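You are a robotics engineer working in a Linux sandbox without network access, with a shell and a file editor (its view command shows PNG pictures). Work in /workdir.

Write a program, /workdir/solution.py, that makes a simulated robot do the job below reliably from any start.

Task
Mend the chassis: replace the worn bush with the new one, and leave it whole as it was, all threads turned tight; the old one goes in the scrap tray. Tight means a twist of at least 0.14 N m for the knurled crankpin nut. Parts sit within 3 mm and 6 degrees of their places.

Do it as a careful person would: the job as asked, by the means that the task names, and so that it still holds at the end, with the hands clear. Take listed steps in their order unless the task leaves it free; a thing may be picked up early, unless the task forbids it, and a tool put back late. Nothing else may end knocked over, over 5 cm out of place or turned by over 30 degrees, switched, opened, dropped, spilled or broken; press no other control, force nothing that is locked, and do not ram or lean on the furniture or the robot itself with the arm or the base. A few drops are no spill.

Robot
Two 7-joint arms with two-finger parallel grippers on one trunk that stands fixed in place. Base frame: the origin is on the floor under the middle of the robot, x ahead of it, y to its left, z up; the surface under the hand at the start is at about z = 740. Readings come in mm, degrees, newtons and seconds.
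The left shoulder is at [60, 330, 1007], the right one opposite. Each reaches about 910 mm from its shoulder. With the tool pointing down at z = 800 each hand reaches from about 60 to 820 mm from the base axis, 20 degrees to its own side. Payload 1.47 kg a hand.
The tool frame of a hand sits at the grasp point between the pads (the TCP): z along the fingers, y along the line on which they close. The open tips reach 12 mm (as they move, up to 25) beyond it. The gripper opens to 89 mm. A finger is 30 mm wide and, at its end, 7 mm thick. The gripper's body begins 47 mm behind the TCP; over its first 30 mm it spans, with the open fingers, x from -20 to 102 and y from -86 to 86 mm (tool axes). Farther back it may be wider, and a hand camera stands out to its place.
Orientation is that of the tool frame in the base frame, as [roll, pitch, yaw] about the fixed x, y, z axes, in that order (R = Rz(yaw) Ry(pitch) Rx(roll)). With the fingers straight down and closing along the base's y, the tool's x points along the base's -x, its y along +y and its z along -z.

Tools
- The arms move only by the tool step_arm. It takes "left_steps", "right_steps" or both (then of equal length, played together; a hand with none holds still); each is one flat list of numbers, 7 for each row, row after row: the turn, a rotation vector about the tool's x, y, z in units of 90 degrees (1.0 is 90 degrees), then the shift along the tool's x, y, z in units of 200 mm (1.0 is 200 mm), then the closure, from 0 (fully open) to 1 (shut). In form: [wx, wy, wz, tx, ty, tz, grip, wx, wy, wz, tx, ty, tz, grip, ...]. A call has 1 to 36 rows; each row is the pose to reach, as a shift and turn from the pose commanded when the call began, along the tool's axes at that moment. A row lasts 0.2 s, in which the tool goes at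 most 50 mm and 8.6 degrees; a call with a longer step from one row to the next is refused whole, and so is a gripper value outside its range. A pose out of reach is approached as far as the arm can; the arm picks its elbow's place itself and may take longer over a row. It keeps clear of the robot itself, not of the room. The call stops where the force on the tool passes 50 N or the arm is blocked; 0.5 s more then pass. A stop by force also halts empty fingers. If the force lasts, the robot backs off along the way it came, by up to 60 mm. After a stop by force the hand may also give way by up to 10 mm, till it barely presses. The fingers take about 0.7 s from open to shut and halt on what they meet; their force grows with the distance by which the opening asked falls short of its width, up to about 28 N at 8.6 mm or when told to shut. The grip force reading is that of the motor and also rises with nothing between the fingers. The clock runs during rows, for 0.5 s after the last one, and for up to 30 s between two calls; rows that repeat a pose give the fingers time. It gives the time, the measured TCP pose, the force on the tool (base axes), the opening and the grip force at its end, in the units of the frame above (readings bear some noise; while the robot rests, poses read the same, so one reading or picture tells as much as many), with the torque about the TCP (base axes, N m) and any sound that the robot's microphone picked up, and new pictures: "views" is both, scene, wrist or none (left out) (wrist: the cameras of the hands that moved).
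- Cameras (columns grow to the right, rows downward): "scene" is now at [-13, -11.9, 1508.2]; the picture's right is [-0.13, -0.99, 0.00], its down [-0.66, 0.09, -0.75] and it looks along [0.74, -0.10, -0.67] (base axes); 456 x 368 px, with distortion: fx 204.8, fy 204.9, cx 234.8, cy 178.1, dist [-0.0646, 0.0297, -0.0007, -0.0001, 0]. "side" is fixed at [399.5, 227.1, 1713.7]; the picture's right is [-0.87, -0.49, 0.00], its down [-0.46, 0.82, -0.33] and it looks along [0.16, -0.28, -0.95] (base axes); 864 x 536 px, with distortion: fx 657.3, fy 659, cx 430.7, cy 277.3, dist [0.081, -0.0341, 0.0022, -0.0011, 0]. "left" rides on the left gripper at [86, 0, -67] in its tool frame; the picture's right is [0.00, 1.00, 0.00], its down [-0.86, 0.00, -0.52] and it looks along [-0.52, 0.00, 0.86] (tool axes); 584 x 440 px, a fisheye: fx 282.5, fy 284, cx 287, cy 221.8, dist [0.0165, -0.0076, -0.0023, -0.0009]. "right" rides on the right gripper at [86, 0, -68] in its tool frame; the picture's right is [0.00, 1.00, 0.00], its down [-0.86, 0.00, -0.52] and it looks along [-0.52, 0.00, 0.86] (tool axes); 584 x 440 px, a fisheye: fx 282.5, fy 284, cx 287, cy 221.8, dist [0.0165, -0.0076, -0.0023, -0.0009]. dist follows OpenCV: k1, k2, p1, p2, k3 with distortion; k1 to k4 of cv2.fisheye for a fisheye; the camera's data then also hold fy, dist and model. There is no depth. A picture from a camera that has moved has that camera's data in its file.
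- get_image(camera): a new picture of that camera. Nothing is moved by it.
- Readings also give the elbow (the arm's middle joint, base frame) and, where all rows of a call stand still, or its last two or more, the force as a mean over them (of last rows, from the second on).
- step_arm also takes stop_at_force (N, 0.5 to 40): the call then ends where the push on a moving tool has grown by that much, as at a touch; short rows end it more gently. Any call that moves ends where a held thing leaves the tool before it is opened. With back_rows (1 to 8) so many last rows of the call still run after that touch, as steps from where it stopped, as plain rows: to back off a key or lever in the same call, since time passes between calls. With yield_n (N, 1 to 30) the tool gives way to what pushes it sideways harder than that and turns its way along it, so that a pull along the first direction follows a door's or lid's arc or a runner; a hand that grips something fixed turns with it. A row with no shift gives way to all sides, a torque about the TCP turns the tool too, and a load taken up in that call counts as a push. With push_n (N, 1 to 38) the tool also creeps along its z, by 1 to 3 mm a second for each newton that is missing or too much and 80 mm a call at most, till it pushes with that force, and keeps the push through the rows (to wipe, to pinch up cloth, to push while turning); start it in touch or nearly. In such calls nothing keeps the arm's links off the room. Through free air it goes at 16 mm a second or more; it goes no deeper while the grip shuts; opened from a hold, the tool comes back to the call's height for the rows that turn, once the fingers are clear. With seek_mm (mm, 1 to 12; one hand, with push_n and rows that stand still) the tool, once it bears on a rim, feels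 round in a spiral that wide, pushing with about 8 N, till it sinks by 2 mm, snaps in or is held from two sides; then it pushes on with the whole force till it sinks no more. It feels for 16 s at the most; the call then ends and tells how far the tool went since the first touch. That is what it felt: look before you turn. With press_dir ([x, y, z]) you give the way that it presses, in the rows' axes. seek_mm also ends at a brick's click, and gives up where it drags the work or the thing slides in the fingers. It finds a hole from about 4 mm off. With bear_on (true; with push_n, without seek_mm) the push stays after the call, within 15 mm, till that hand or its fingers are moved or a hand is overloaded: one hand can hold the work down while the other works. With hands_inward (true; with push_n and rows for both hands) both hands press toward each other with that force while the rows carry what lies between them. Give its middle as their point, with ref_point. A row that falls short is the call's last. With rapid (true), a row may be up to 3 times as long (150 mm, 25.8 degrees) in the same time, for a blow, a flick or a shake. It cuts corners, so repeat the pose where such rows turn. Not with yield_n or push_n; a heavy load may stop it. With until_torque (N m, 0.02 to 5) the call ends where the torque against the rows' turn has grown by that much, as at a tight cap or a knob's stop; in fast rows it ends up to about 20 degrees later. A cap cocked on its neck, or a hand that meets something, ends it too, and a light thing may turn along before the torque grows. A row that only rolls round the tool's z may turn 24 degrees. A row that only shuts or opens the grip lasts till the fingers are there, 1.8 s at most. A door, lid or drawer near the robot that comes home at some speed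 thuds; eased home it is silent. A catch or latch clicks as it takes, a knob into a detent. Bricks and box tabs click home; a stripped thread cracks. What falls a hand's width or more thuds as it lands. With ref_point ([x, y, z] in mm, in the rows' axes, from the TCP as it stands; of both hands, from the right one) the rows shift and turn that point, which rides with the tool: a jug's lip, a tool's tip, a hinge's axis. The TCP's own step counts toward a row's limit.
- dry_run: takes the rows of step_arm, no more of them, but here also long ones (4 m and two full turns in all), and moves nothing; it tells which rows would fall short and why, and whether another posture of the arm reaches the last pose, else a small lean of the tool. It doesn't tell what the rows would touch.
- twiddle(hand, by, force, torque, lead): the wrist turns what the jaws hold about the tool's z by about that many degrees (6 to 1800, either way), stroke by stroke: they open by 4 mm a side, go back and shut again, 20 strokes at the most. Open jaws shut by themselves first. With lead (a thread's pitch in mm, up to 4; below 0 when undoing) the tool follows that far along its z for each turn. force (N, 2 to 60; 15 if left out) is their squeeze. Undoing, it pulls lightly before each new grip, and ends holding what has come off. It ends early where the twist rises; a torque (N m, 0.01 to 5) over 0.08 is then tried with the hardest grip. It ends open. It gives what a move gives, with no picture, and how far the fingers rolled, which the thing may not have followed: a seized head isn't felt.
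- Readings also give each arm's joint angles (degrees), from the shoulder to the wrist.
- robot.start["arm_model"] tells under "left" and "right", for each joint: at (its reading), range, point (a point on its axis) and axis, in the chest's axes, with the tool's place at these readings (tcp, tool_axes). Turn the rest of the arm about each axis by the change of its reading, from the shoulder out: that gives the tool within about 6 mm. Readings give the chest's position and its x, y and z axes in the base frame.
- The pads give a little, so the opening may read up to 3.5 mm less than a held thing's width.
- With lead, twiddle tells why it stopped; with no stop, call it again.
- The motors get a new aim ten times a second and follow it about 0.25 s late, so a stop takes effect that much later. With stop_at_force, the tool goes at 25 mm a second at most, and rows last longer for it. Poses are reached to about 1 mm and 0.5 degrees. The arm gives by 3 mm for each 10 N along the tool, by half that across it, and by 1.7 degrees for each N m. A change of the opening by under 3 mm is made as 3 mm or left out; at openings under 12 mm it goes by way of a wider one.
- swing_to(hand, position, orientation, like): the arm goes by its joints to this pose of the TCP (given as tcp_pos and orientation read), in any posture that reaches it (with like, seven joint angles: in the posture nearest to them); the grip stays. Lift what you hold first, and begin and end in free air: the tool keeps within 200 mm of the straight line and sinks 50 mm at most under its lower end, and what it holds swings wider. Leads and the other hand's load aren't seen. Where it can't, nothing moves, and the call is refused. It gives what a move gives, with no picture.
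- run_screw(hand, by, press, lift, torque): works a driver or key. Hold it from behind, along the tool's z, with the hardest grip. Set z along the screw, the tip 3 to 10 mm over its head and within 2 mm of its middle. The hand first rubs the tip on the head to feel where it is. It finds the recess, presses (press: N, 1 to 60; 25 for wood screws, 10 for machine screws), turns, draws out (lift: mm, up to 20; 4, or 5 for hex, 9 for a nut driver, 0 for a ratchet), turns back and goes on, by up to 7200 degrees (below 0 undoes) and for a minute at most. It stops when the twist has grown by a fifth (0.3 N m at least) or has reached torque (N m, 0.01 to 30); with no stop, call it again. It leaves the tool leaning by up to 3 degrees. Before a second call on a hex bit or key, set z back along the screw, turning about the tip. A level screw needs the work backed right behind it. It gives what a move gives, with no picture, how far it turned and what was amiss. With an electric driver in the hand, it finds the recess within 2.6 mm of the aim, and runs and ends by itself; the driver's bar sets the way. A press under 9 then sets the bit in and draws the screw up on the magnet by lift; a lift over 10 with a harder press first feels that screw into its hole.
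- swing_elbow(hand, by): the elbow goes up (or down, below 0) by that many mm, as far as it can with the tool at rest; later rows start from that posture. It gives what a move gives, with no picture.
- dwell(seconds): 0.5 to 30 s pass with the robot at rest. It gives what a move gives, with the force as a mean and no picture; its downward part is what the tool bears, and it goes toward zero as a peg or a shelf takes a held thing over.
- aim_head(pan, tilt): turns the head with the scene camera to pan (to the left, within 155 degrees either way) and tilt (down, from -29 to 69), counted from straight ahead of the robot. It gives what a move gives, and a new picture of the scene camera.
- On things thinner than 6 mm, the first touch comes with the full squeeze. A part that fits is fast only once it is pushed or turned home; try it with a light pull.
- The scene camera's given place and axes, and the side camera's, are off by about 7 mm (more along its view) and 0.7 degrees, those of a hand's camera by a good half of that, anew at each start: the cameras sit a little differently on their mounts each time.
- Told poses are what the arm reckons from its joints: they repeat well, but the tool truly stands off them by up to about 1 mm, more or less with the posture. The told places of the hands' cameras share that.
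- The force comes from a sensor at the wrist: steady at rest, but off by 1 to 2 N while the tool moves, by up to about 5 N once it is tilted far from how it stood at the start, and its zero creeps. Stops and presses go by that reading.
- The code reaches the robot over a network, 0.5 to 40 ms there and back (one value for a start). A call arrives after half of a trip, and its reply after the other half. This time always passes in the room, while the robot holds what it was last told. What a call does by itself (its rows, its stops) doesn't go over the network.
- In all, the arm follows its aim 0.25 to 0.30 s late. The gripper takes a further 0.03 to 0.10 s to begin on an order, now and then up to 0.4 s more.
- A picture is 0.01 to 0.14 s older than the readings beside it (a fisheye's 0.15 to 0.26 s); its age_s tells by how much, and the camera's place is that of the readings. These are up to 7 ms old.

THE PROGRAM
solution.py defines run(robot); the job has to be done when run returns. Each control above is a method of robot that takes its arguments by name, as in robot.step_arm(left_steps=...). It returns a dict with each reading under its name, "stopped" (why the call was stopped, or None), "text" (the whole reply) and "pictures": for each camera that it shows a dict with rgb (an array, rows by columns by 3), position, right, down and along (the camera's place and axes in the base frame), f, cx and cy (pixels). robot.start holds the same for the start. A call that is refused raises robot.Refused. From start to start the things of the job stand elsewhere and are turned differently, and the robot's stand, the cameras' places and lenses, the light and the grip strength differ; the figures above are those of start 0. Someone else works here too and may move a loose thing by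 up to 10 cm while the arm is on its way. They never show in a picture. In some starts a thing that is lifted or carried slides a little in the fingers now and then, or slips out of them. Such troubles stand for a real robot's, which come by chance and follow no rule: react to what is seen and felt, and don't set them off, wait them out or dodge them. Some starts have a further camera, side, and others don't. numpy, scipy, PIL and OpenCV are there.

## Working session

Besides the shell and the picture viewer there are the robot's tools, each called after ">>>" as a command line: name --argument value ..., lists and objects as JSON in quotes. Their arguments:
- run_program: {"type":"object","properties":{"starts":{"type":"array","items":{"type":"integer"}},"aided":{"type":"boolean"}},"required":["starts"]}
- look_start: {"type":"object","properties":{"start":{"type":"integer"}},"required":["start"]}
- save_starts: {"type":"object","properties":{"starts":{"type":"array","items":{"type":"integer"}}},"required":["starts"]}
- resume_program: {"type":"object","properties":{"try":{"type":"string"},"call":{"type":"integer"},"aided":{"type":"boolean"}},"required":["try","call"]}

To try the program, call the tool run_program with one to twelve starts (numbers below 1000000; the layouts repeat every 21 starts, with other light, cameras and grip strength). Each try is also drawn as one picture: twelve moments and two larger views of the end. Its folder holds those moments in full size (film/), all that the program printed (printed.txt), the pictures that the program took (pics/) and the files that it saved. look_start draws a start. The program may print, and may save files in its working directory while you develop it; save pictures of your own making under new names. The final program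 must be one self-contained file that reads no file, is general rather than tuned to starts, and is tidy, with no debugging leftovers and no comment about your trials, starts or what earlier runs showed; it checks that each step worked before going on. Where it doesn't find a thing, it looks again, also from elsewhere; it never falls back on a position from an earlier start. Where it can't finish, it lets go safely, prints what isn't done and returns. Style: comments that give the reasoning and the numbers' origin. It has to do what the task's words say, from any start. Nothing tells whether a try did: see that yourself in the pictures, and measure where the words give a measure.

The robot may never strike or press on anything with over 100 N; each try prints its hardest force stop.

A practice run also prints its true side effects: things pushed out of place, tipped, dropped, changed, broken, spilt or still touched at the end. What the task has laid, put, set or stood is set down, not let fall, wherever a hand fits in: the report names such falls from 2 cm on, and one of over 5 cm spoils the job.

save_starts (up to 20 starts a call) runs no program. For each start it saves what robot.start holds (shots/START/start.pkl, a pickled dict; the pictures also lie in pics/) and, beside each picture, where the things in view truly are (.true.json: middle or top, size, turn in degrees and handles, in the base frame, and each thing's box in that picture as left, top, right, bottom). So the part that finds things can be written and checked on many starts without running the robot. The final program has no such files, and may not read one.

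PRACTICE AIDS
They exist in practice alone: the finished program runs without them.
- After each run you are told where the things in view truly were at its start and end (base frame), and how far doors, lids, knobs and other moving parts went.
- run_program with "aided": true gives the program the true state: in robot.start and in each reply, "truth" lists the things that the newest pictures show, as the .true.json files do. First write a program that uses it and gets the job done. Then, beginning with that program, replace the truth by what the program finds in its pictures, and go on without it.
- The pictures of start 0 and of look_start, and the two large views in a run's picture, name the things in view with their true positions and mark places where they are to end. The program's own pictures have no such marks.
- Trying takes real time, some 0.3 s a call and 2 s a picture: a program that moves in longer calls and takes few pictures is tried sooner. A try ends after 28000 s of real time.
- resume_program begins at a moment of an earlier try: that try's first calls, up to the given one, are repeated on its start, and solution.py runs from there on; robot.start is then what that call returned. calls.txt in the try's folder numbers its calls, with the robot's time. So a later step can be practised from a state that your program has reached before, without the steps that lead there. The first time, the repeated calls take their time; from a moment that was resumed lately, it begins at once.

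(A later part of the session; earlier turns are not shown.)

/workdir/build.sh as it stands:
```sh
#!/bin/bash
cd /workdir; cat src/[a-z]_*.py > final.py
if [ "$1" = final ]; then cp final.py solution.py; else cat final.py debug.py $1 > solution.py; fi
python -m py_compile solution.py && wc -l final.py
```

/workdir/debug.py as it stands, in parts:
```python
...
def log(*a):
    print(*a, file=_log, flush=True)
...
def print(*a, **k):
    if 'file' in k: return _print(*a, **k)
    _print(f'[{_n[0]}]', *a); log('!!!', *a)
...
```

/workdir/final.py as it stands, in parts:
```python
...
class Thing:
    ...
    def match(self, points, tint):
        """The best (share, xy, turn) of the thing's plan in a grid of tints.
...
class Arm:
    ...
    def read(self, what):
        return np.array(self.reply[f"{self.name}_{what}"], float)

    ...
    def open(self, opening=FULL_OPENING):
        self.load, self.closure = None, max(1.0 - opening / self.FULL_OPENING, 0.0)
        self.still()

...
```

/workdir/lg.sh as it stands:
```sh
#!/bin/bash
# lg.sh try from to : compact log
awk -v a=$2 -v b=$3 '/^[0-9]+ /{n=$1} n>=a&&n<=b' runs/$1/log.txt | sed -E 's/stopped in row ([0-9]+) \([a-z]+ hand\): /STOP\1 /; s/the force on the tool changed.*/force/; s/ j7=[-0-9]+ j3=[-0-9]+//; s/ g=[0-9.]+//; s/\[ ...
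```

```bash
cd /workdir && ./lg.sh 025_start48 128 165 170 | grep -v "^ [|T]"; echo; ./lg.sh 025_start59 180 212 170 | grep -v "^ [|T]"
```

```text
128 285s l feel_to<take<lift p=[608.4 129.9 831.8] yaw=15 F=[0.1 0.4 0. ] Mz=-0.01 w=33.6 
129 286s l still<shut<shut_on p=[608.6 129.9 833.3] yaw=15 F=[0.2 1. 2.6] Mz=-0.01 w=20.1 
130 289s l feel_to<lift<fetch p=[608.1 129.9 866.3] yaw=15 F=[0.2 0.4 -0.4] Mz=-0.02 w=20.1 
131 290s l go<rise<lift p=[608.7 130.4 874.9] yaw=15 F=[0.4 0.2 -0.6] Mz=-0.02 w=20.1 
132 291s l go<travel<put_aside p=[510.9 9.9 875.5] yaw=-0 F=[0.4 0.2 -0.1] Mz=-0.03 w=20.1 
133 292s l still<look<look p=[510.4 9.4 875.3] yaw=-0 F=[0.2 0.5 -0.2] Mz=-0.02 w=20.1 
 match scrap tray share=0.67 [708.2 -349.6] 56
 match rod share=0.81 [430.4 29.9] 87
 match new bush share=0.94 [658.2 287.9] 0
 match left nut share=0.93 [493.3 212.4] 0
 match right nut share=0.93 [490.2 -152.4] 0
134 299s l feel_to<set_down<put_aside p=[510. 9.6 792.3] yaw=-0 F=[0.1 0.1 -0.5] Mz=-0.02 w=20.1 
135 302s l feel_to<set_down<put_aside p=[510.3 9.2 772.4] yaw=-0 F=[0.6 -0.1 0.4] Mz=-0.02 w=20.1 STOP10 force
136 303s l feel_to<set_down<put_aside p=[510. 9.2 772.5] yaw=-0 F=[0.3 -0.3 0.9] Mz=-0.02 w=20.1 STOP3 force
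137 304s l still<open<set_down p=[510. 9.2 772.4] yaw=-0 F=[0.5 -0.1 0.6] Mz=-0.02 w=33.9 
138 305s l go<rise<set_down p=[509.9 9.7 874.8] yaw=-0 F=[1.2 0.4 0.7] Mz=-0.02 w=33.9 
139 306s l go<retire<travel p=[509.9 9.9 959.5] yaw=-0 F=[0.6 0.3 -0.2] Mz=-0.03 w=33.9 
140 308s l travel<take<lift p=[569.7 362. 1021. ] yaw=38 F=[0.7 0.6 0.9] Mz=-0.02 w=33.9 
141 310s r go<travel<take p=[508.9 10.1 872.6] yaw=2 F=[0.2 0. 0.3] Mz=0.00 w=60.0 
142 311s r still<open<take p=[508.2 9. 872.4] yaw=2 F=[0.1 0.1 0.7] Mz=-0.01 w=33.9 
143 312s r still<look<look p=[508.2 9. 872.5] yaw=2 F=[0.1 0. 0.6] Mz=-0.01 w=33.9 
 match worn bush share=0.92 [507.5 9.2] 0
144 316s r feel_to<take<lift p=[508.8 9.5 806. ] yaw=2 F=[0. 0.1 0.8] Mz=-0.01 w=33.9 
145 317s r still<look<look p=[508.8 9.6 806.5] yaw=2 F=[0. 0.2 0.7] Mz=-0.02 w=33.9 
 fit worn bush score=0.02 [515.47, 1.62, 740.0] dz=0.0 turn=-0.20 spans=(8, 8, 0, 0)
!!! Trouble: the worn bush does not show under the fingers.
146 318s r still<open<let_go p=[508.8 9.7 806.5] yaw=2 F=[0.1 0. 0.8] Mz=-0.02 w=38.1 
147 319s r go<rise<let_go p=[507.5 9.5 875. ] yaw=2 F=[0.1 0.1 0.4] Mz=-0.01 w=38.1 
148 320s r go<retire<travel p=[508.5 8.7 959.6] yaw=2 F=[0.2 0. 0.4] Mz=0.00 w=38.1 
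149 321s r travel<look_at<find_again p=[569.5 -361.7 1020.5] yaw=-39 F=[0.1 -0.8 0.9] Mz=0.00 w=38.1 
150 325s l go<travel<look_at p=[515.7 0.8 874. ] yaw=-1 F=[0.1 0.1 0.3] Mz=-0.01 w=33.9 
151 327s l still<open<look_at p=[514.5 -0.2 872.7] yaw=-1 F=[0.4 0.1 0.4] Mz=-0.01 w=60.0 
152 327s l still<look<look p=[514.9 -0. 873. ] yaw=-1 F=[0.1 0. 0.6] Mz=-0.01 w=60.0 
 match worn bush share=0.95 [505.5 -85.9] 0
153 329s l go<retire<travel p=[514.9 -0.4 960.1] yaw=-1 F=[0.5 0.2 0.2] Mz=-0.01 w=60.0 
154 330s l travel<look_at<find_again p=[569. 361.9 1020.6] yaw=38 F=[0.1 0.7 0.4] Mz=-0.02 w=60.0 
155 332s r go<travel<look_at p=[504.5 -85. 873.4] yaw=-6 F=[0. 0.2 0.8] Mz=-0.01 w=38.1 
156 333s r still<open<look_at p=[504.4 -85.8 872.9] yaw=-6 F=[0.1 0.1 0.6] Mz=-0.01 w=60.0 
157 334s r still<look<look p=[504.4 -85.8 872.9] yaw=-6 F=[0.1 0.2 0.6] Mz=0.00 w=60.0 
158 335s r roll<go<travel p=[504.1 -85.6 873. ] yaw=-96 F=[0.1 0.2 0.7] Mz=0.00 w=60.0 
159 336s r go<travel<look_at p=[504.9 -85.5 874.9] yaw=-96 F=[0.1 0.3 0.6] Mz=0.00 w=60.0 
160 337s r still<open<look_at p=[504.9 -85.5 874.9] yaw=-96 F=[0.1 0.3 0.6] Mz=0.00 w=60.0 
161 338s r still<look<look p=[504.9 -85.5 874.9] yaw=-96 F=[0.2 0.2 0.7] Mz=0.00 w=60.0 
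 fit worn bush score=0.51 [507.95, -89.63, 740.0] dz=0.0 turn=-0.20 spans=(14, 14, 0, 0)
 fit worn bush score=0.50 [508.42, -89.32, 740.0] dz=0.0 turn=-0.20 spans=(14, 14, 0, 0)
 fit worn bush score=0.35 [504.69, -88.68, 740.0] dz=0.0 turn=-0.20 spans=(14, 14, 0, 0)
 fit worn bush score=0.37 [509.53, -83.56, 740.0] dz=0.0 turn=-0.20 spans=(14, 14, 0, 0)
 tell_lie worn bush bush_outline [505.5 -85.9] -0.19999999999998153 score=0.50
162 340s r roll<go<travel p=[505.4 -86. 875.1] yaw=-6 F=[0.1 0.1 0.6] Mz=0.00 w=60.0 
163 340s r go<travel<take p=[505.2 -86. 875. ] yaw=-6 F=[0.1 0.2 0.7] Mz=0.00 w=60.0 
164 342s r still<open<take p=[505.2 -86. 875. ] yaw=-6 F=[0. 0.2 0.7] Mz=0.00 w=33.9 
165 342s r still<look<look p=[505.3 -86. 875. ] yaw=-6 F=[0.1 0.2 0.7] Mz=0.00 w=33.9 
 match worn bush share=0.93 [505.5 -88.4] 0

180 370s l go<put_on_pin<fit p=[659.2 229.4 867.4] yaw=25 F=[-0.5 -0.2 0.2] Mz=0.01 w=20.0 
181 375s l feel_to<put_on_pin<fit p=[660.2 230.2 832. ] yaw=25 F=[-0.5 -0.4 1.1] Mz=0.00 w=20.0 STOP22 force
182 376s l feel_to<put_on_pin<fit p=[660.2 230.2 832. ] yaw=26 F=[-0.7 -0.2 1. ] Mz=0.00 w=20.0 STOP4 force
183 377s l still<open<leave_seated p=[660.2 230.2 831.9] yaw=26 F=[-0.6 -0.3 0.9] Mz=0.00 w=32.0 
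184 378s l go<rise<travel p=[659.2 230.4 874.2] yaw=26 F=[-0.7 0. 0.4] Mz=0.00 w=32.0 
185 379s l go<travel<leave_seated p=[659.4 229.2 876. ] yaw=25 F=[-0.6 -0.1 0.6] Mz=0.00 w=32.0 
186 380s l still<open<leave_seated p=[659.5 229.2 876. ] yaw=25 F=[-0.9 -0.1 0.5] Mz=0.00 w=60.0 
187 381s l still<look<look p=[659.5 229.2 876. ] yaw=25 F=[-0.8 -0.1 0.7] Mz=0.00 w=60.0 
 fit new bush score=0.54 [659.6, 229.73, 801.7] dz=0.7 turn=0.00 spans=(0.4, 0.4, 9, 0)
188 383s l go<travel<take p=[430.7 130.9 874.7] yaw=88 F=[-0.4 -0.6 1.2] Mz=0.00 w=60.0 
189 384s l still<open<take p=[430.5 131.5 874.5] yaw=88 F=[-0.5 -0.1 0.8] Mz=0.00 w=30.1 
190 385s l still<look<look p=[430.6 131.4 874.5] yaw=88 F=[-0.6 0. 0.6] Mz=0.00 w=30.1 
 match rod share=0.84 [430.7 133. ] 90
191 390s l feel_to<take<lift p=[430.9 131.1 802.6] yaw=88 F=[-0.7 -0.1 0.7] Mz=0.00 w=30.1 
192 391s l still<look<look p=[430.7 131.2 802.4] yaw=88 F=[-0.6 -0.1 0.6] Mz=0.00 w=30.1 
 fit rod score=0.08 [421.65, 141.28, 740.0] dz=0.0 turn=92.86 spans=(8, 8, 0, 4)
!!! Trouble: the rod does not show under the fingers.
193 392s l still<open<let_go p=[430.8 131.2 802.4] yaw=88 F=[-0.7 0. 0.7] Mz=0.00 w=38.1 
194 394s l go<rise<let_go p=[430.2 130.9 875.4] yaw=88 F=[-0.8 -0.1 0.9] Mz=0.00 w=38.1 
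195 395s l roll<go<travel p=[430.6 131. 875.3] yaw=6 F=[-0.7 -0.1 0.5] Mz=0.00 w=38.1 
196 396s l go<travel<look_at p=[421.4 141.7 874.3] yaw=8 F=[-0.6 0.2 0.5] Mz=0.00 w=38.1 
197 397s l still<open<look_at p=[421.4 141.6 874.4] yaw=8 F=[-0.6 0.2 0.7] Mz=0.00 w=60.0 
198 398s l still<look<look p=[421.4 141.5 874.4] yaw=8 F=[-0.7 0.4 0.7] Mz=0.00 w=60.0 
 match rod share=0.84 [416.6 183.8] 91
199 400s l go<travel<look_at p=[416.8 184.1 875.2] yaw=13 F=[-1. -0.1 0.7] Mz=0.00 w=60.0 
200 401s l still<open<look_at p=[417. 183.9 875.2] yaw=13 F=[-0.8 0.1 0.6] Mz=0.00 w=60.0 
201 402s l still<look<look p=[417. 183.9 875.2] yaw=13 F=[-0.6 -0.2 0.6] Mz=0.00 w=60.0 
202 403s l roll<go<travel p=[417. 183.6 875.1] yaw=103 F=[-0.7 0. 0.5] Mz=-0.01 w=60.0 
203 404s l go<travel<look_at p=[416.9 183.3 875. ] yaw=102 F=[-0.8 0. 0.6] Mz=0.00 w=60.0 
204 404s l still<open<look_at p=[416.9 183.3 875. ] yaw=102 F=[-1. 0. 0.6] Mz=0.00 w=60.0 
205 405s l still<look<look p=[416.9 183.3 875. ] yaw=102 F=[-0.7 0.3 0.7] Mz=-0.01 w=60.0 
 fit rod score=0.49 [414.31, 183.9, 740.0] dz=0.0 turn=90.31 spans=(14, 14, 0, 6)
 fit rod score=0.53 [414.63, 183.75, 740.0] dz=0.0 turn=90.23 spans=(14, 14, 0, 6)
 tell_lie rod rod_outline [416.6 183.8] 90.85555555555553 score=0.51
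206 408s l go<travel<take p=[416.4 183.8 874.9] yaw=91 F=[-0.6 0.1 0.3] Mz=0.01 w=60.0 
207 409s l still<open<take p=[416.4 183.9 874.9] yaw=91 F=[-0.7 0.2 0.4] Mz=0.01 w=30.1 
208 410s l still<look<look p=[416.4 183.9 874.9] yaw=91 F=[-0.5 0. 0.4] Mz=0.00 w=30.1 
 match rod share=0.81 [414.1 186.3] 89
209 415s l feel_to<take<lift p=[416.2 184.5 802.1] yaw=91 F=[-0.6 -0.1 0.2] Mz=0.01 w=30.1 
210 416s l still<look<look p=[416.6 184.5 802.5] yaw=91 F=[-0.5 -0.2 0.2] Mz=0.01 w=30.1 
 fit rod score=0.53 [414.82, 184.22, 740.0] dz=0.0 turn=90.18 spans=(8, 8, 0, 4)
211 417s l go<take<lift p=[414.7 184.4 802.6] yaw=90 F=[-0.4 0.2 0.6] Mz=0.00 w=30.1 
212 420s l feel_to<take<lift p=[414.4 184.3 766.2] yaw=90 F=[-0.6 0.1 0.4] Mz=0.00 w=30.1 
```

View /workdir/runs/025_start48/film.png

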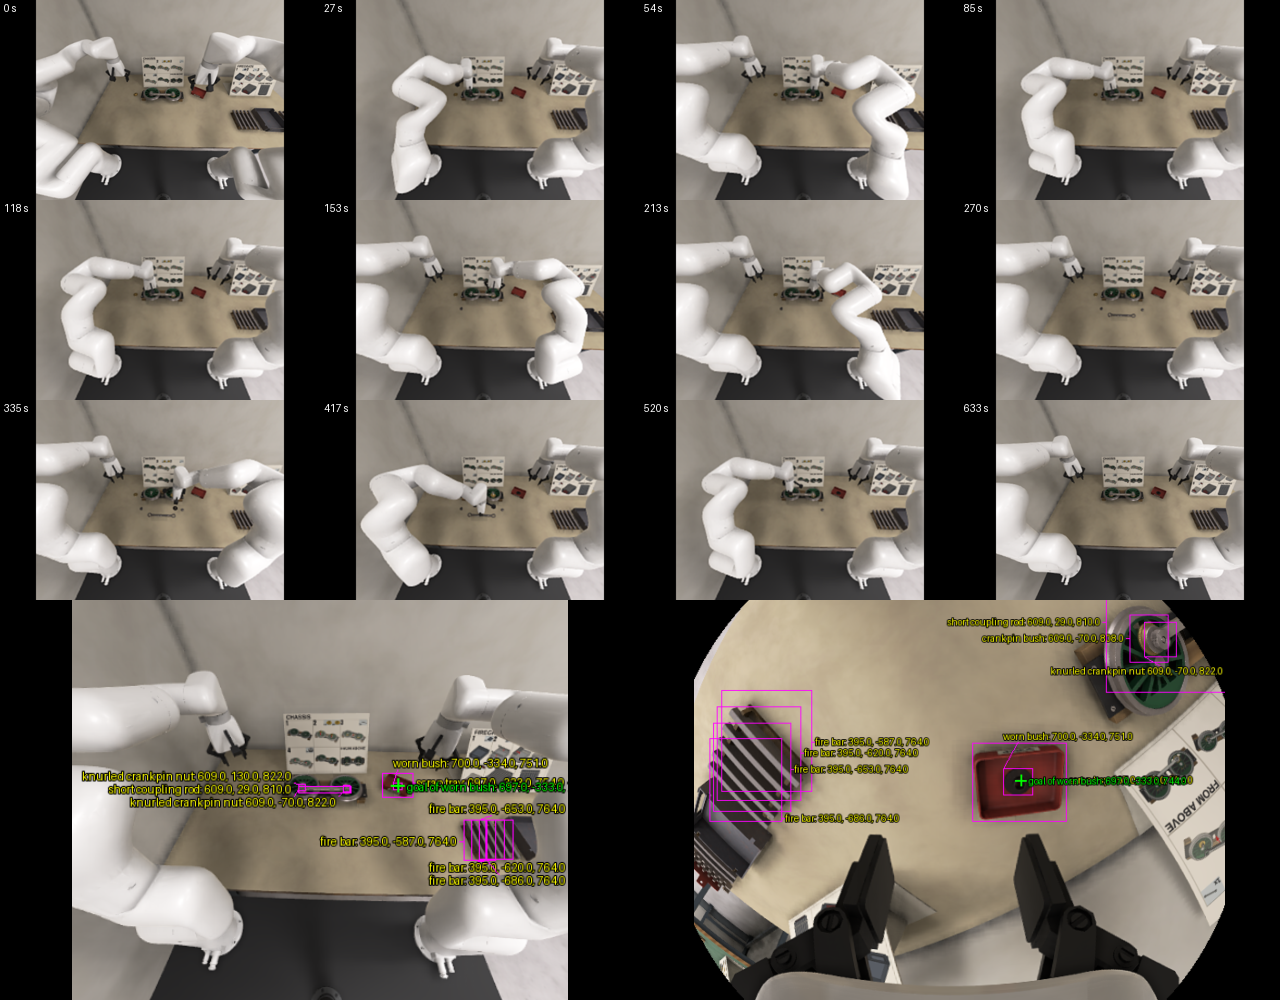

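```bash
cd /workdir && cat > tq.py <<'E'
import sys,glob,re
for d in sorted(glob.glob(f'runs/{sys.argv[1]}_*')):
    L=open(d+'/log.txt').read().split('\n'); out=[]; cur=[]; fmax=0
    for l in L:
        m=re.match(r'\d+ \d+s . (\S+) .*F=\[(.*?)\] Mz=(\S+)',l)
        if not m: continue
        f=sum(float(x)**2 for x in m[2].split())**.5; fmax=max(fmax,f)
        if 'tighten' in m[1]: cur.append(float(m[3]))
        elif cur: out.append((len(cur),cur[1],cur[-3:])); cur=[]
    print(d,out,'Fmax %.1f'%fmax)
E
python tq.py 025; ./lg.sh 025_start43 126 150 170 | grep -v "^ [T]"; echo; ./lg.sh 025_start47 150 180 170 | grep -v "^ [T]"
```

```text
runs/025_start42 [(2, 0.0, [0.0, 0.0]), (4, 0.2, [0.2, 0.2, 0.26]), (2, 0.01, [0.0, 0.01]), (6, 0.16, [0.21, 0.25, 0.23])] Fmax 3.9
runs/025_start43 [(2, 0.0, [0.0, 0.0]), (5, 0.15, [0.19, 0.24, 0.24]), (2, 0.0, [-0.01, 0.0]), (4, 0.2, [0.2, 0.21, 0.24])] Fmax 4.2
runs/025_start44 [(2, 0.0, [0.0, 0.0]), (9, 0.2, [0.17, 0.24, 0.26]), (2, 0.0, [0.01, 0.0]), (5, 0.17, [0.2, 0.2, 0.25])] Fmax 4.0
runs/025_start45 [(2, 0.0, [0.0, 0.0]), (3, 0.23, [0.19, 0.23, 0.21]), (2, 0.0, [0.01, 0.0]), (2, 0.22, [0.23, 0.22])] Fmax 3.9
runs/025_start46 [(2, 0.0, [0.0, 0.0]), (4, 0.2, [0.2, 0.22, 0.25]), (2, 0.0, [0.01, 0.0]), (3, 0.2, [0.18, 0.2, 0.28])] Fmax 4.1
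runs/025_start47 [(2, -0.01, [-0.01, -0.01]), (4, 0.16, [0.16, 0.2, 0.22]), (2, -0.01, [-0.01, -0.01]), (8, 0.19, [0.15, 0.2, 0.27])] Fmax 3.8
runs/025_start48 [(2, -0.01, [-0.01, -0.01]), (2, 0.24, [0.23, 0.24]), (2, 0.0, [0.0, 0.0]), (3, 0.22, [0.2, 0.22, 0.22])] Fmax 4.0
runs/025_start49 [(2, 0.01, [0.02, 0.01]), (4, 0.19, [0.19, 0.24, 0.24]), (2, 0.01, [0.01, 0.01]), (3, 0.23, [0.2, 0.23, 0.23])] Fmax 3.8
runs/025_start56 [(2, -0.01, [0.01, -0.01]), (3, 0.2, [0.18, 0.2, 0.23]), (2, 0.01, [0.01, 0.01]), (7, 0.12, [0.23, 0.22, 0.26])] Fmax 5.7
runs/025_start57 [(2, 0.02, [0.01, 0.02]), (4, 0.21, [0.21, 0.25, 0.24]), (2, 0.03, [0.03, 0.03]), (2, 0.26, [0.26, 0.26])] Fmax 4.7
runs/025_start58 [(2, 0.01, [0.01, 0.01]), (12, 0.16, [0.22, 0.23, 0.25]), (2, 0.01, [0.01, 0.01]), (4, 0.21, [0.21, 0.23, 0.23])] Fmax 4.4
runs/025_start59 [(2, 0.0, [0.0, 0.0]), (5, 0.15, [0.2, 0.22, 0.22]), (2, 0.0, [0.0, 0.0]), (7, 0.14, [0.21, 0.22, 0.22])] Fmax 4.2
126 286s l still<open<take p=[658.1 130.4 874.1] yaw=17 F=[0. 0.7 0.3] Mz=0.00 w=33.6 
127 286s l go<take<lift p=[658. 130.5 873.7] yaw=17 F=[0. 0.7 0.3] Mz=0.00 w=33.6 
128 289s l feel_to<take<lift p=[658.5 130.5 831.2] yaw=17 F=[0. 0.6 0.3] Mz=0.00 w=33.6 
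129 290s l still<shut<shut_on p=[658.2 130.7 832. ] yaw=17 F=[-0.1 0.4 0.4] Mz=0.01 w=19.9 
130 294s l feel_to<lift<fetch p=[658. 129.5 865.6] yaw=17 F=[0.1 0.7 0. ] Mz=-0.01 w=19.9 
131 294s l go<rise<lift p=[657.8 129.8 874. ] yaw=17 F=[0.2 0.9 0.4] Mz=0.01 w=19.9 
132 295s l go<travel<put_in_tray p=[654.7 122.5 874.8] yaw=16 F=[0. 0.8 0.7] Mz=0.01 w=0.0 STOP1 the held thing left the tool; the commanded pose is now the measured one
!!! Trouble: the worn bush slipped from the fingers.
133 296s l still<open<let_go p=[654.6 122.1 874.8] yaw=16 F=[0.1 0.6 0.7] Mz=-0.01 w=38.0 
134 297s l go<travel<look_at p=[654.5 123.1 874.8] yaw=16 F=[0.1 0.4 0.6] Mz=0.00 w=38.0 
135 298s l still<open<look_at p=[654.3 123.2 874.8] yaw=16 F=[0.1 0.6 0.2] Mz=0.00 w=60.0 
136 299s l still<look<look p=[654.4 123.1 874.8] yaw=16 F=[0.2 0.6 0.4] Mz=0.00 w=60.0 
 match worn bush share=-0.00 [654.7 122.5] 0
137 300s l go<travel<take p=[658. 128.8 875.1] yaw=17 F=[-0.1 0.5 0.6] Mz=-0.01 w=60.0 
138 301s l still<open<take p=[658. 130.1 875.1] yaw=17 F=[0.3 0.7 0.4] Mz=-0.01 w=34.0 
139 302s l go<take<felt_on_pin p=[658.7 130.1 875.2] yaw=17 F=[0.2 0.7 0.5] Mz=0.01 w=34.0 
140 304s l feel_to<take<felt_on_pin p=[658.3 129.9 831.4] yaw=16 F=[0.2 0.7 0.8] Mz=0.00 w=34.0 
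141 305s l still<shut<shut_on p=[658.5 129.9 832.3] yaw=17 F=[0.4 0.7 1.6] Mz=0.00 w=19.9 
142 307s l still<open<let_go p=[658.3 129.9 831.9] yaw=17 F=[-0.1 0.6 0.5] Mz=0.00 w=38.0 
143 308s l go<rise<let_go p=[658.3 129.8 874.8] yaw=17 F=[-0.1 0.4 0.3] Mz=-0.01 w=38.0 
144 308s l go<travel<take p=[658.2 130.4 875.4] yaw=16 F=[-0.2 0.5 0.3] Mz=0.00 w=38.0 
145 309s l still<open<take p=[658.2 130.4 875.3] yaw=16 F=[-0.1 0.4 0.3] Mz=-0.01 w=34.0 
146 310s l go<take<lift p=[658.6 130. 875.7] yaw=16 F=[0.1 0.5 0.6] Mz=0.01 w=34.0 
147 313s l feel_to<take<lift p=[658.2 129.3 831.3] yaw=17 F=[-0.1 0.6 0.5] Mz=0.00 w=34.0 
148 314s l still<shut<shut_on p=[658.1 129.5 831.2] yaw=17 F=[-0.4 1.1 0.7] Mz=-0.01 w=19.9 
149 317s l feel_to<lift<fetch p=[657.6 129.5 865.3] yaw=17 F=[0.1 0.6 -0.1] Mz=0.00 w=19.9 
150 318s l go<rise<lift p=[657.4 129.9 874.1] yaw=16 F=[-0.2 0.8 -0.4] Mz=-0.01 w=19.9 

150 319s l feel_to<take<lift p=[487.1 253.7 805.9] yaw=25 F=[-0.2 0.4 0.1] Mz=0.00 w=34.0 
151 319s l still<look<look p=[487.1 253.7 805.9] yaw=25 F=[-0.2 0.3 0.3] Mz=0.00 w=34.0 
 fit new bush score=0.54 [488.11, 259.11, 740.0] dz=0.0 turn=0.00 spans=(8, 8, 0, 0)
152 320s l go<take<lift p=[488.8 258.9 806.1] yaw=25 F=[-0.2 0.5 -0.1] Mz=-0.02 w=34.0 
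153 323s l feel_to<take<lift p=[487.9 259. 770.5] yaw=25 F=[-0.1 0.5 0.1] Mz=-0.02 w=34.0 
154 324s l still<shut<shut_on p=[487.8 259. 770.4] yaw=25 F=[-0.4 0.4 0.2] Mz=-0.01 w=20.0 
155 325s l go<rise<lift p=[488.4 259.2 876. ] yaw=25 F=[-0.2 0.4 0.2] Mz=-0.02 w=0.0 STOP3 the held thing left the tool; the commanded pose is now the measured one
!!! Trouble: the new bush slipped from the fingers.
156 326s l still<open<let_go p=[488.4 259.2 875.9] yaw=25 F=[-0.2 0.5 0.1] Mz=-0.02 w=38.0 
157 327s l go<travel<look_at p=[488.4 259.4 874.6] yaw=26 F=[-0.4 0.4 0.2] Mz=-0.02 w=38.0 
158 328s l still<open<look_at p=[488.3 259.4 874.6] yaw=26 F=[-0.3 0.3 0.2] Mz=-0.03 w=60.0 
159 329s l still<look<look p=[488.3 259.4 874.6] yaw=26 F=[-0.3 0.5 0.1] Mz=-0.02 w=60.0 
 match new bush share=0.97 [483.4 259.2] 0
160 330s l go<travel<look_at p=[484.1 258.7 875.7] yaw=25 F=[0. 0.2 0. ] Mz=-0.01 w=60.0 
161 330s l still<open<look_at p=[484. 258.8 875.5] yaw=26 F=[-0.1 0.2 0.1] Mz=-0.01 w=60.0 
162 331s l still<look<look p=[484. 258.8 875.5] yaw=26 F=[-0.1 0.4 0. ] Mz=-0.01 w=60.0 
163 332s l roll<go<travel p=[483.8 259.1 875.4] yaw=116 F=[0. 0.3 0. ] Mz=-0.01 w=60.0 
164 333s l go<travel<look_at p=[483.3 259. 874.8] yaw=116 F=[0. 0.1 0.1] Mz=-0.01 w=60.0 
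165 334s l still<open<look_at p=[483.1 259. 874.8] yaw=116 F=[0. 0.3 0.1] Mz=-0.01 w=60.0 
166 335s l still<look<look p=[483.1 259. 874.7] yaw=116 F=[-0.2 0.3 0.2] Mz=-0.01 w=60.0 
 fit new bush score=0.54 [485.47, 261.02, 740.0] dz=0.0 turn=25.00 spans=(14, 14, 0, 0)
 fit new bush score=0.54 [486.58, 260.85, 740.0] dz=0.0 turn=25.00 spans=(14, 14, 0, 0)
 fit new bush score=0.42 [482.08, 259.44, 740.0] dz=0.0 turn=25.00 spans=(14, 14, 0, 0)
 fit new bush score=0.43 [488.23, 257.68, 740.0] dz=0.0 turn=25.00 spans=(14, 14, 0, 0)
 tell_lie new bush bush_outline [483.4 259.2] 25.000000000000007 score=0.54
167 336s l roll<go<travel p=[482.8 258.8 874.7] yaw=25 F=[-0.1 0.3 0.1] Mz=-0.02 w=60.0 
168 337s l go<travel<take p=[484.3 259.7 874.8] yaw=26 F=[-0.2 0.3 0.1] Mz=-0.02 w=60.0 
169 338s l still<open<take p=[484.1 259.8 875. ] yaw=26 F=[-0.1 0.2 0.1] Mz=-0.03 w=34.0 
170 339s l still<look<look p=[484.1 259.8 875.1] yaw=26 F=[-0.1 0.3 0.3] Mz=-0.03 w=34.0 
 match new bush share=0.97 [483.4 259.2] 0
171 343s l feel_to<take<lift p=[483.1 259.7 806.3] yaw=26 F=[0. 0.3 0.2] Mz=-0.02 w=34.0 
172 344s l still<look<look p=[483.1 259.7 806.5] yaw=26 F=[-0.2 0.3 0.3] Mz=-0.02 w=34.0 
 fit new bush score=0.53 [486.13, 261.75, 740.0] dz=0.0 turn=25.00 spans=(8, 8, 0, 0)
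173 344s l go<take<lift p=[486.9 261.4 806.6] yaw=25 F=[-0.2 0.3 0.2] Mz=-0.02 w=34.0 
174 347s l feel_to<take<lift p=[486.7 261.2 770.9] yaw=25 F=[-0.1 0.3 0.4] Mz=-0.02 w=34.0 
175 348s l still<shut<shut_on p=[486.8 261.2 770.8] yaw=25 F=[-0.2 0.4 0.1] Mz=-0.02 w=20.0 
176 349s l go<rise<lift p=[486.7 262.2 874.9] yaw=25 F=[0. 0.4 -0.4] Mz=-0.02 w=20.0 
177 351s l go<travel<put_on_pin p=[608.9 30.2 874.7] yaw=7 F=[-0.3 0.2 -0.4] Mz=-0.02 w=20.0 
178 352s l still<look<look p=[608.8 30.9 874.8] yaw=7 F=[-0.2 0.2 -0.2] Mz=-0.02 w=20.0 
 fit new bush score=0.43 [608.8, 30.9, 844.36] dz=0.4 turn=6.70 spans=(0, 0, 6, 0)
179 353s l go<put_on_pin<fit p=[610.5 30.6 868.7] yaw=6 F=[-0.2 0.3 -0.1] Mz=-0.01 w=20.0 
180 356s l feel_to<put_on_pin<fit p=[609.9 31. 844.6] yaw=6 F=[-0.5 0.5 -0.4] Mz=-0.03 w=20.0 STOP16 force
```

```bash
cd /workdir && cp -r src src_v3 && ./build.sh final && awk '{ if (length($0)>100) print FILENAME": "FNR": "length($0) }' final.py | wc -l; awk '{ if (length($0)>100) print FNR": "length($0)": "$0 }' final.py; python -m pyflakes final.py; python -m pycodestyle --max-line-length=100 final.py | head; python - <<'E'
import ast,re,collections
src=open('/workdir/final.py').read(); t=ast.parse(src)
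names=[]
for n in ast.walk(t):
    if isinstance(n,(ast.FunctionDef,ast.ClassDef)): names.append(n.name)
    if isinstance(n,ast.Assign):
        for x in n.targets:
            for y in ast.walk(x):
                if isinstance(y,ast.Name): names.append(y.id)
                if isinstance(y,ast.Attribute): names.append(y.attr)
print([n for n in set(names) if len(re.findall(r'\b'+n+r'\b',src))<2])
E
```

```text
1322 final.py
16
313: 101:         return edge_scores(view, outline, centres, np.tile(np.eye(3), (len(centres), 1, 1)), channel)
334: 105:             misses(trial, sightings).ravel(), trial[:3] / 20, trial[3:6] / 2, (trial - guess)[6:] / 50]),
375: 102:         self.radius = (np.abs(self.boxes[:, 0]) + length(self.boxes[:, 1:3]) + self.boxes[:, 3]).max()
431: 103: ROD = Lie([(0, 100, 8, 0, 10), (-100, 0, 0, 18, 10), (100, 0, 0, 18, 10)], rod_outline, 16.0, 27.0, [])
582: 101:             part.xy, part.z, part.turn = self.tcp[:2], self.tcp[2] - self.grasp, self.yaw + self.skew
594: 103:         return self.order(self.robot.step_arm, **{self.name + "_steps": steps}, views=views, **options)
619: 109:             raise Trouble(f"the {self.name} hand fell short of {place.round()}: {stopped or 'out of reach'}")
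679: 102:         picture = dict(self.reply["pictures"][self.name], position=self.tcp + self.axes @ self.CAMERA)
728: 107:         self.nuts = [Part(side + " nut", "steel", SHOULDER, NUT, NUT_ON_RIM) for side in ("left", "right")]
832: 101:         middle, turn, score = fit_level(view, rims, at(xy, WHEEL_TOP), turn, (12, 12, 0, 5), "green")
859: 106:             self.obstacles += [Thing("hub", "steel", HUB, hub), Thing("crankpin", "steel", CRANKPIN, pin)]
1022: 102:         self.put_aside(arm, part, part.home + 0.6 * (part.home - self.rod.home) * (part in self.nuts))
1029: 101:             arm, helper = max(arms, key=lambda arm: arm.spare_reach(goal)), self.nearest_arm(part.xy)
1131: 110:             self.obstacles.append(Thing("look-alike", part.colour, [(0, 0, 0, 6, part.z + 8 - TABLE)], place))
1140: 101:         """Right the held part: take it with the hand leaning one way, set it down leaning the other.
1322: 107:     print("Not done: " + ", ".join(name for name, _ in steps) + "." if steps else "The chassis is mended.")
[]
python3.13: No module named pyflakes
python3.13: No module named pycodestyle
```

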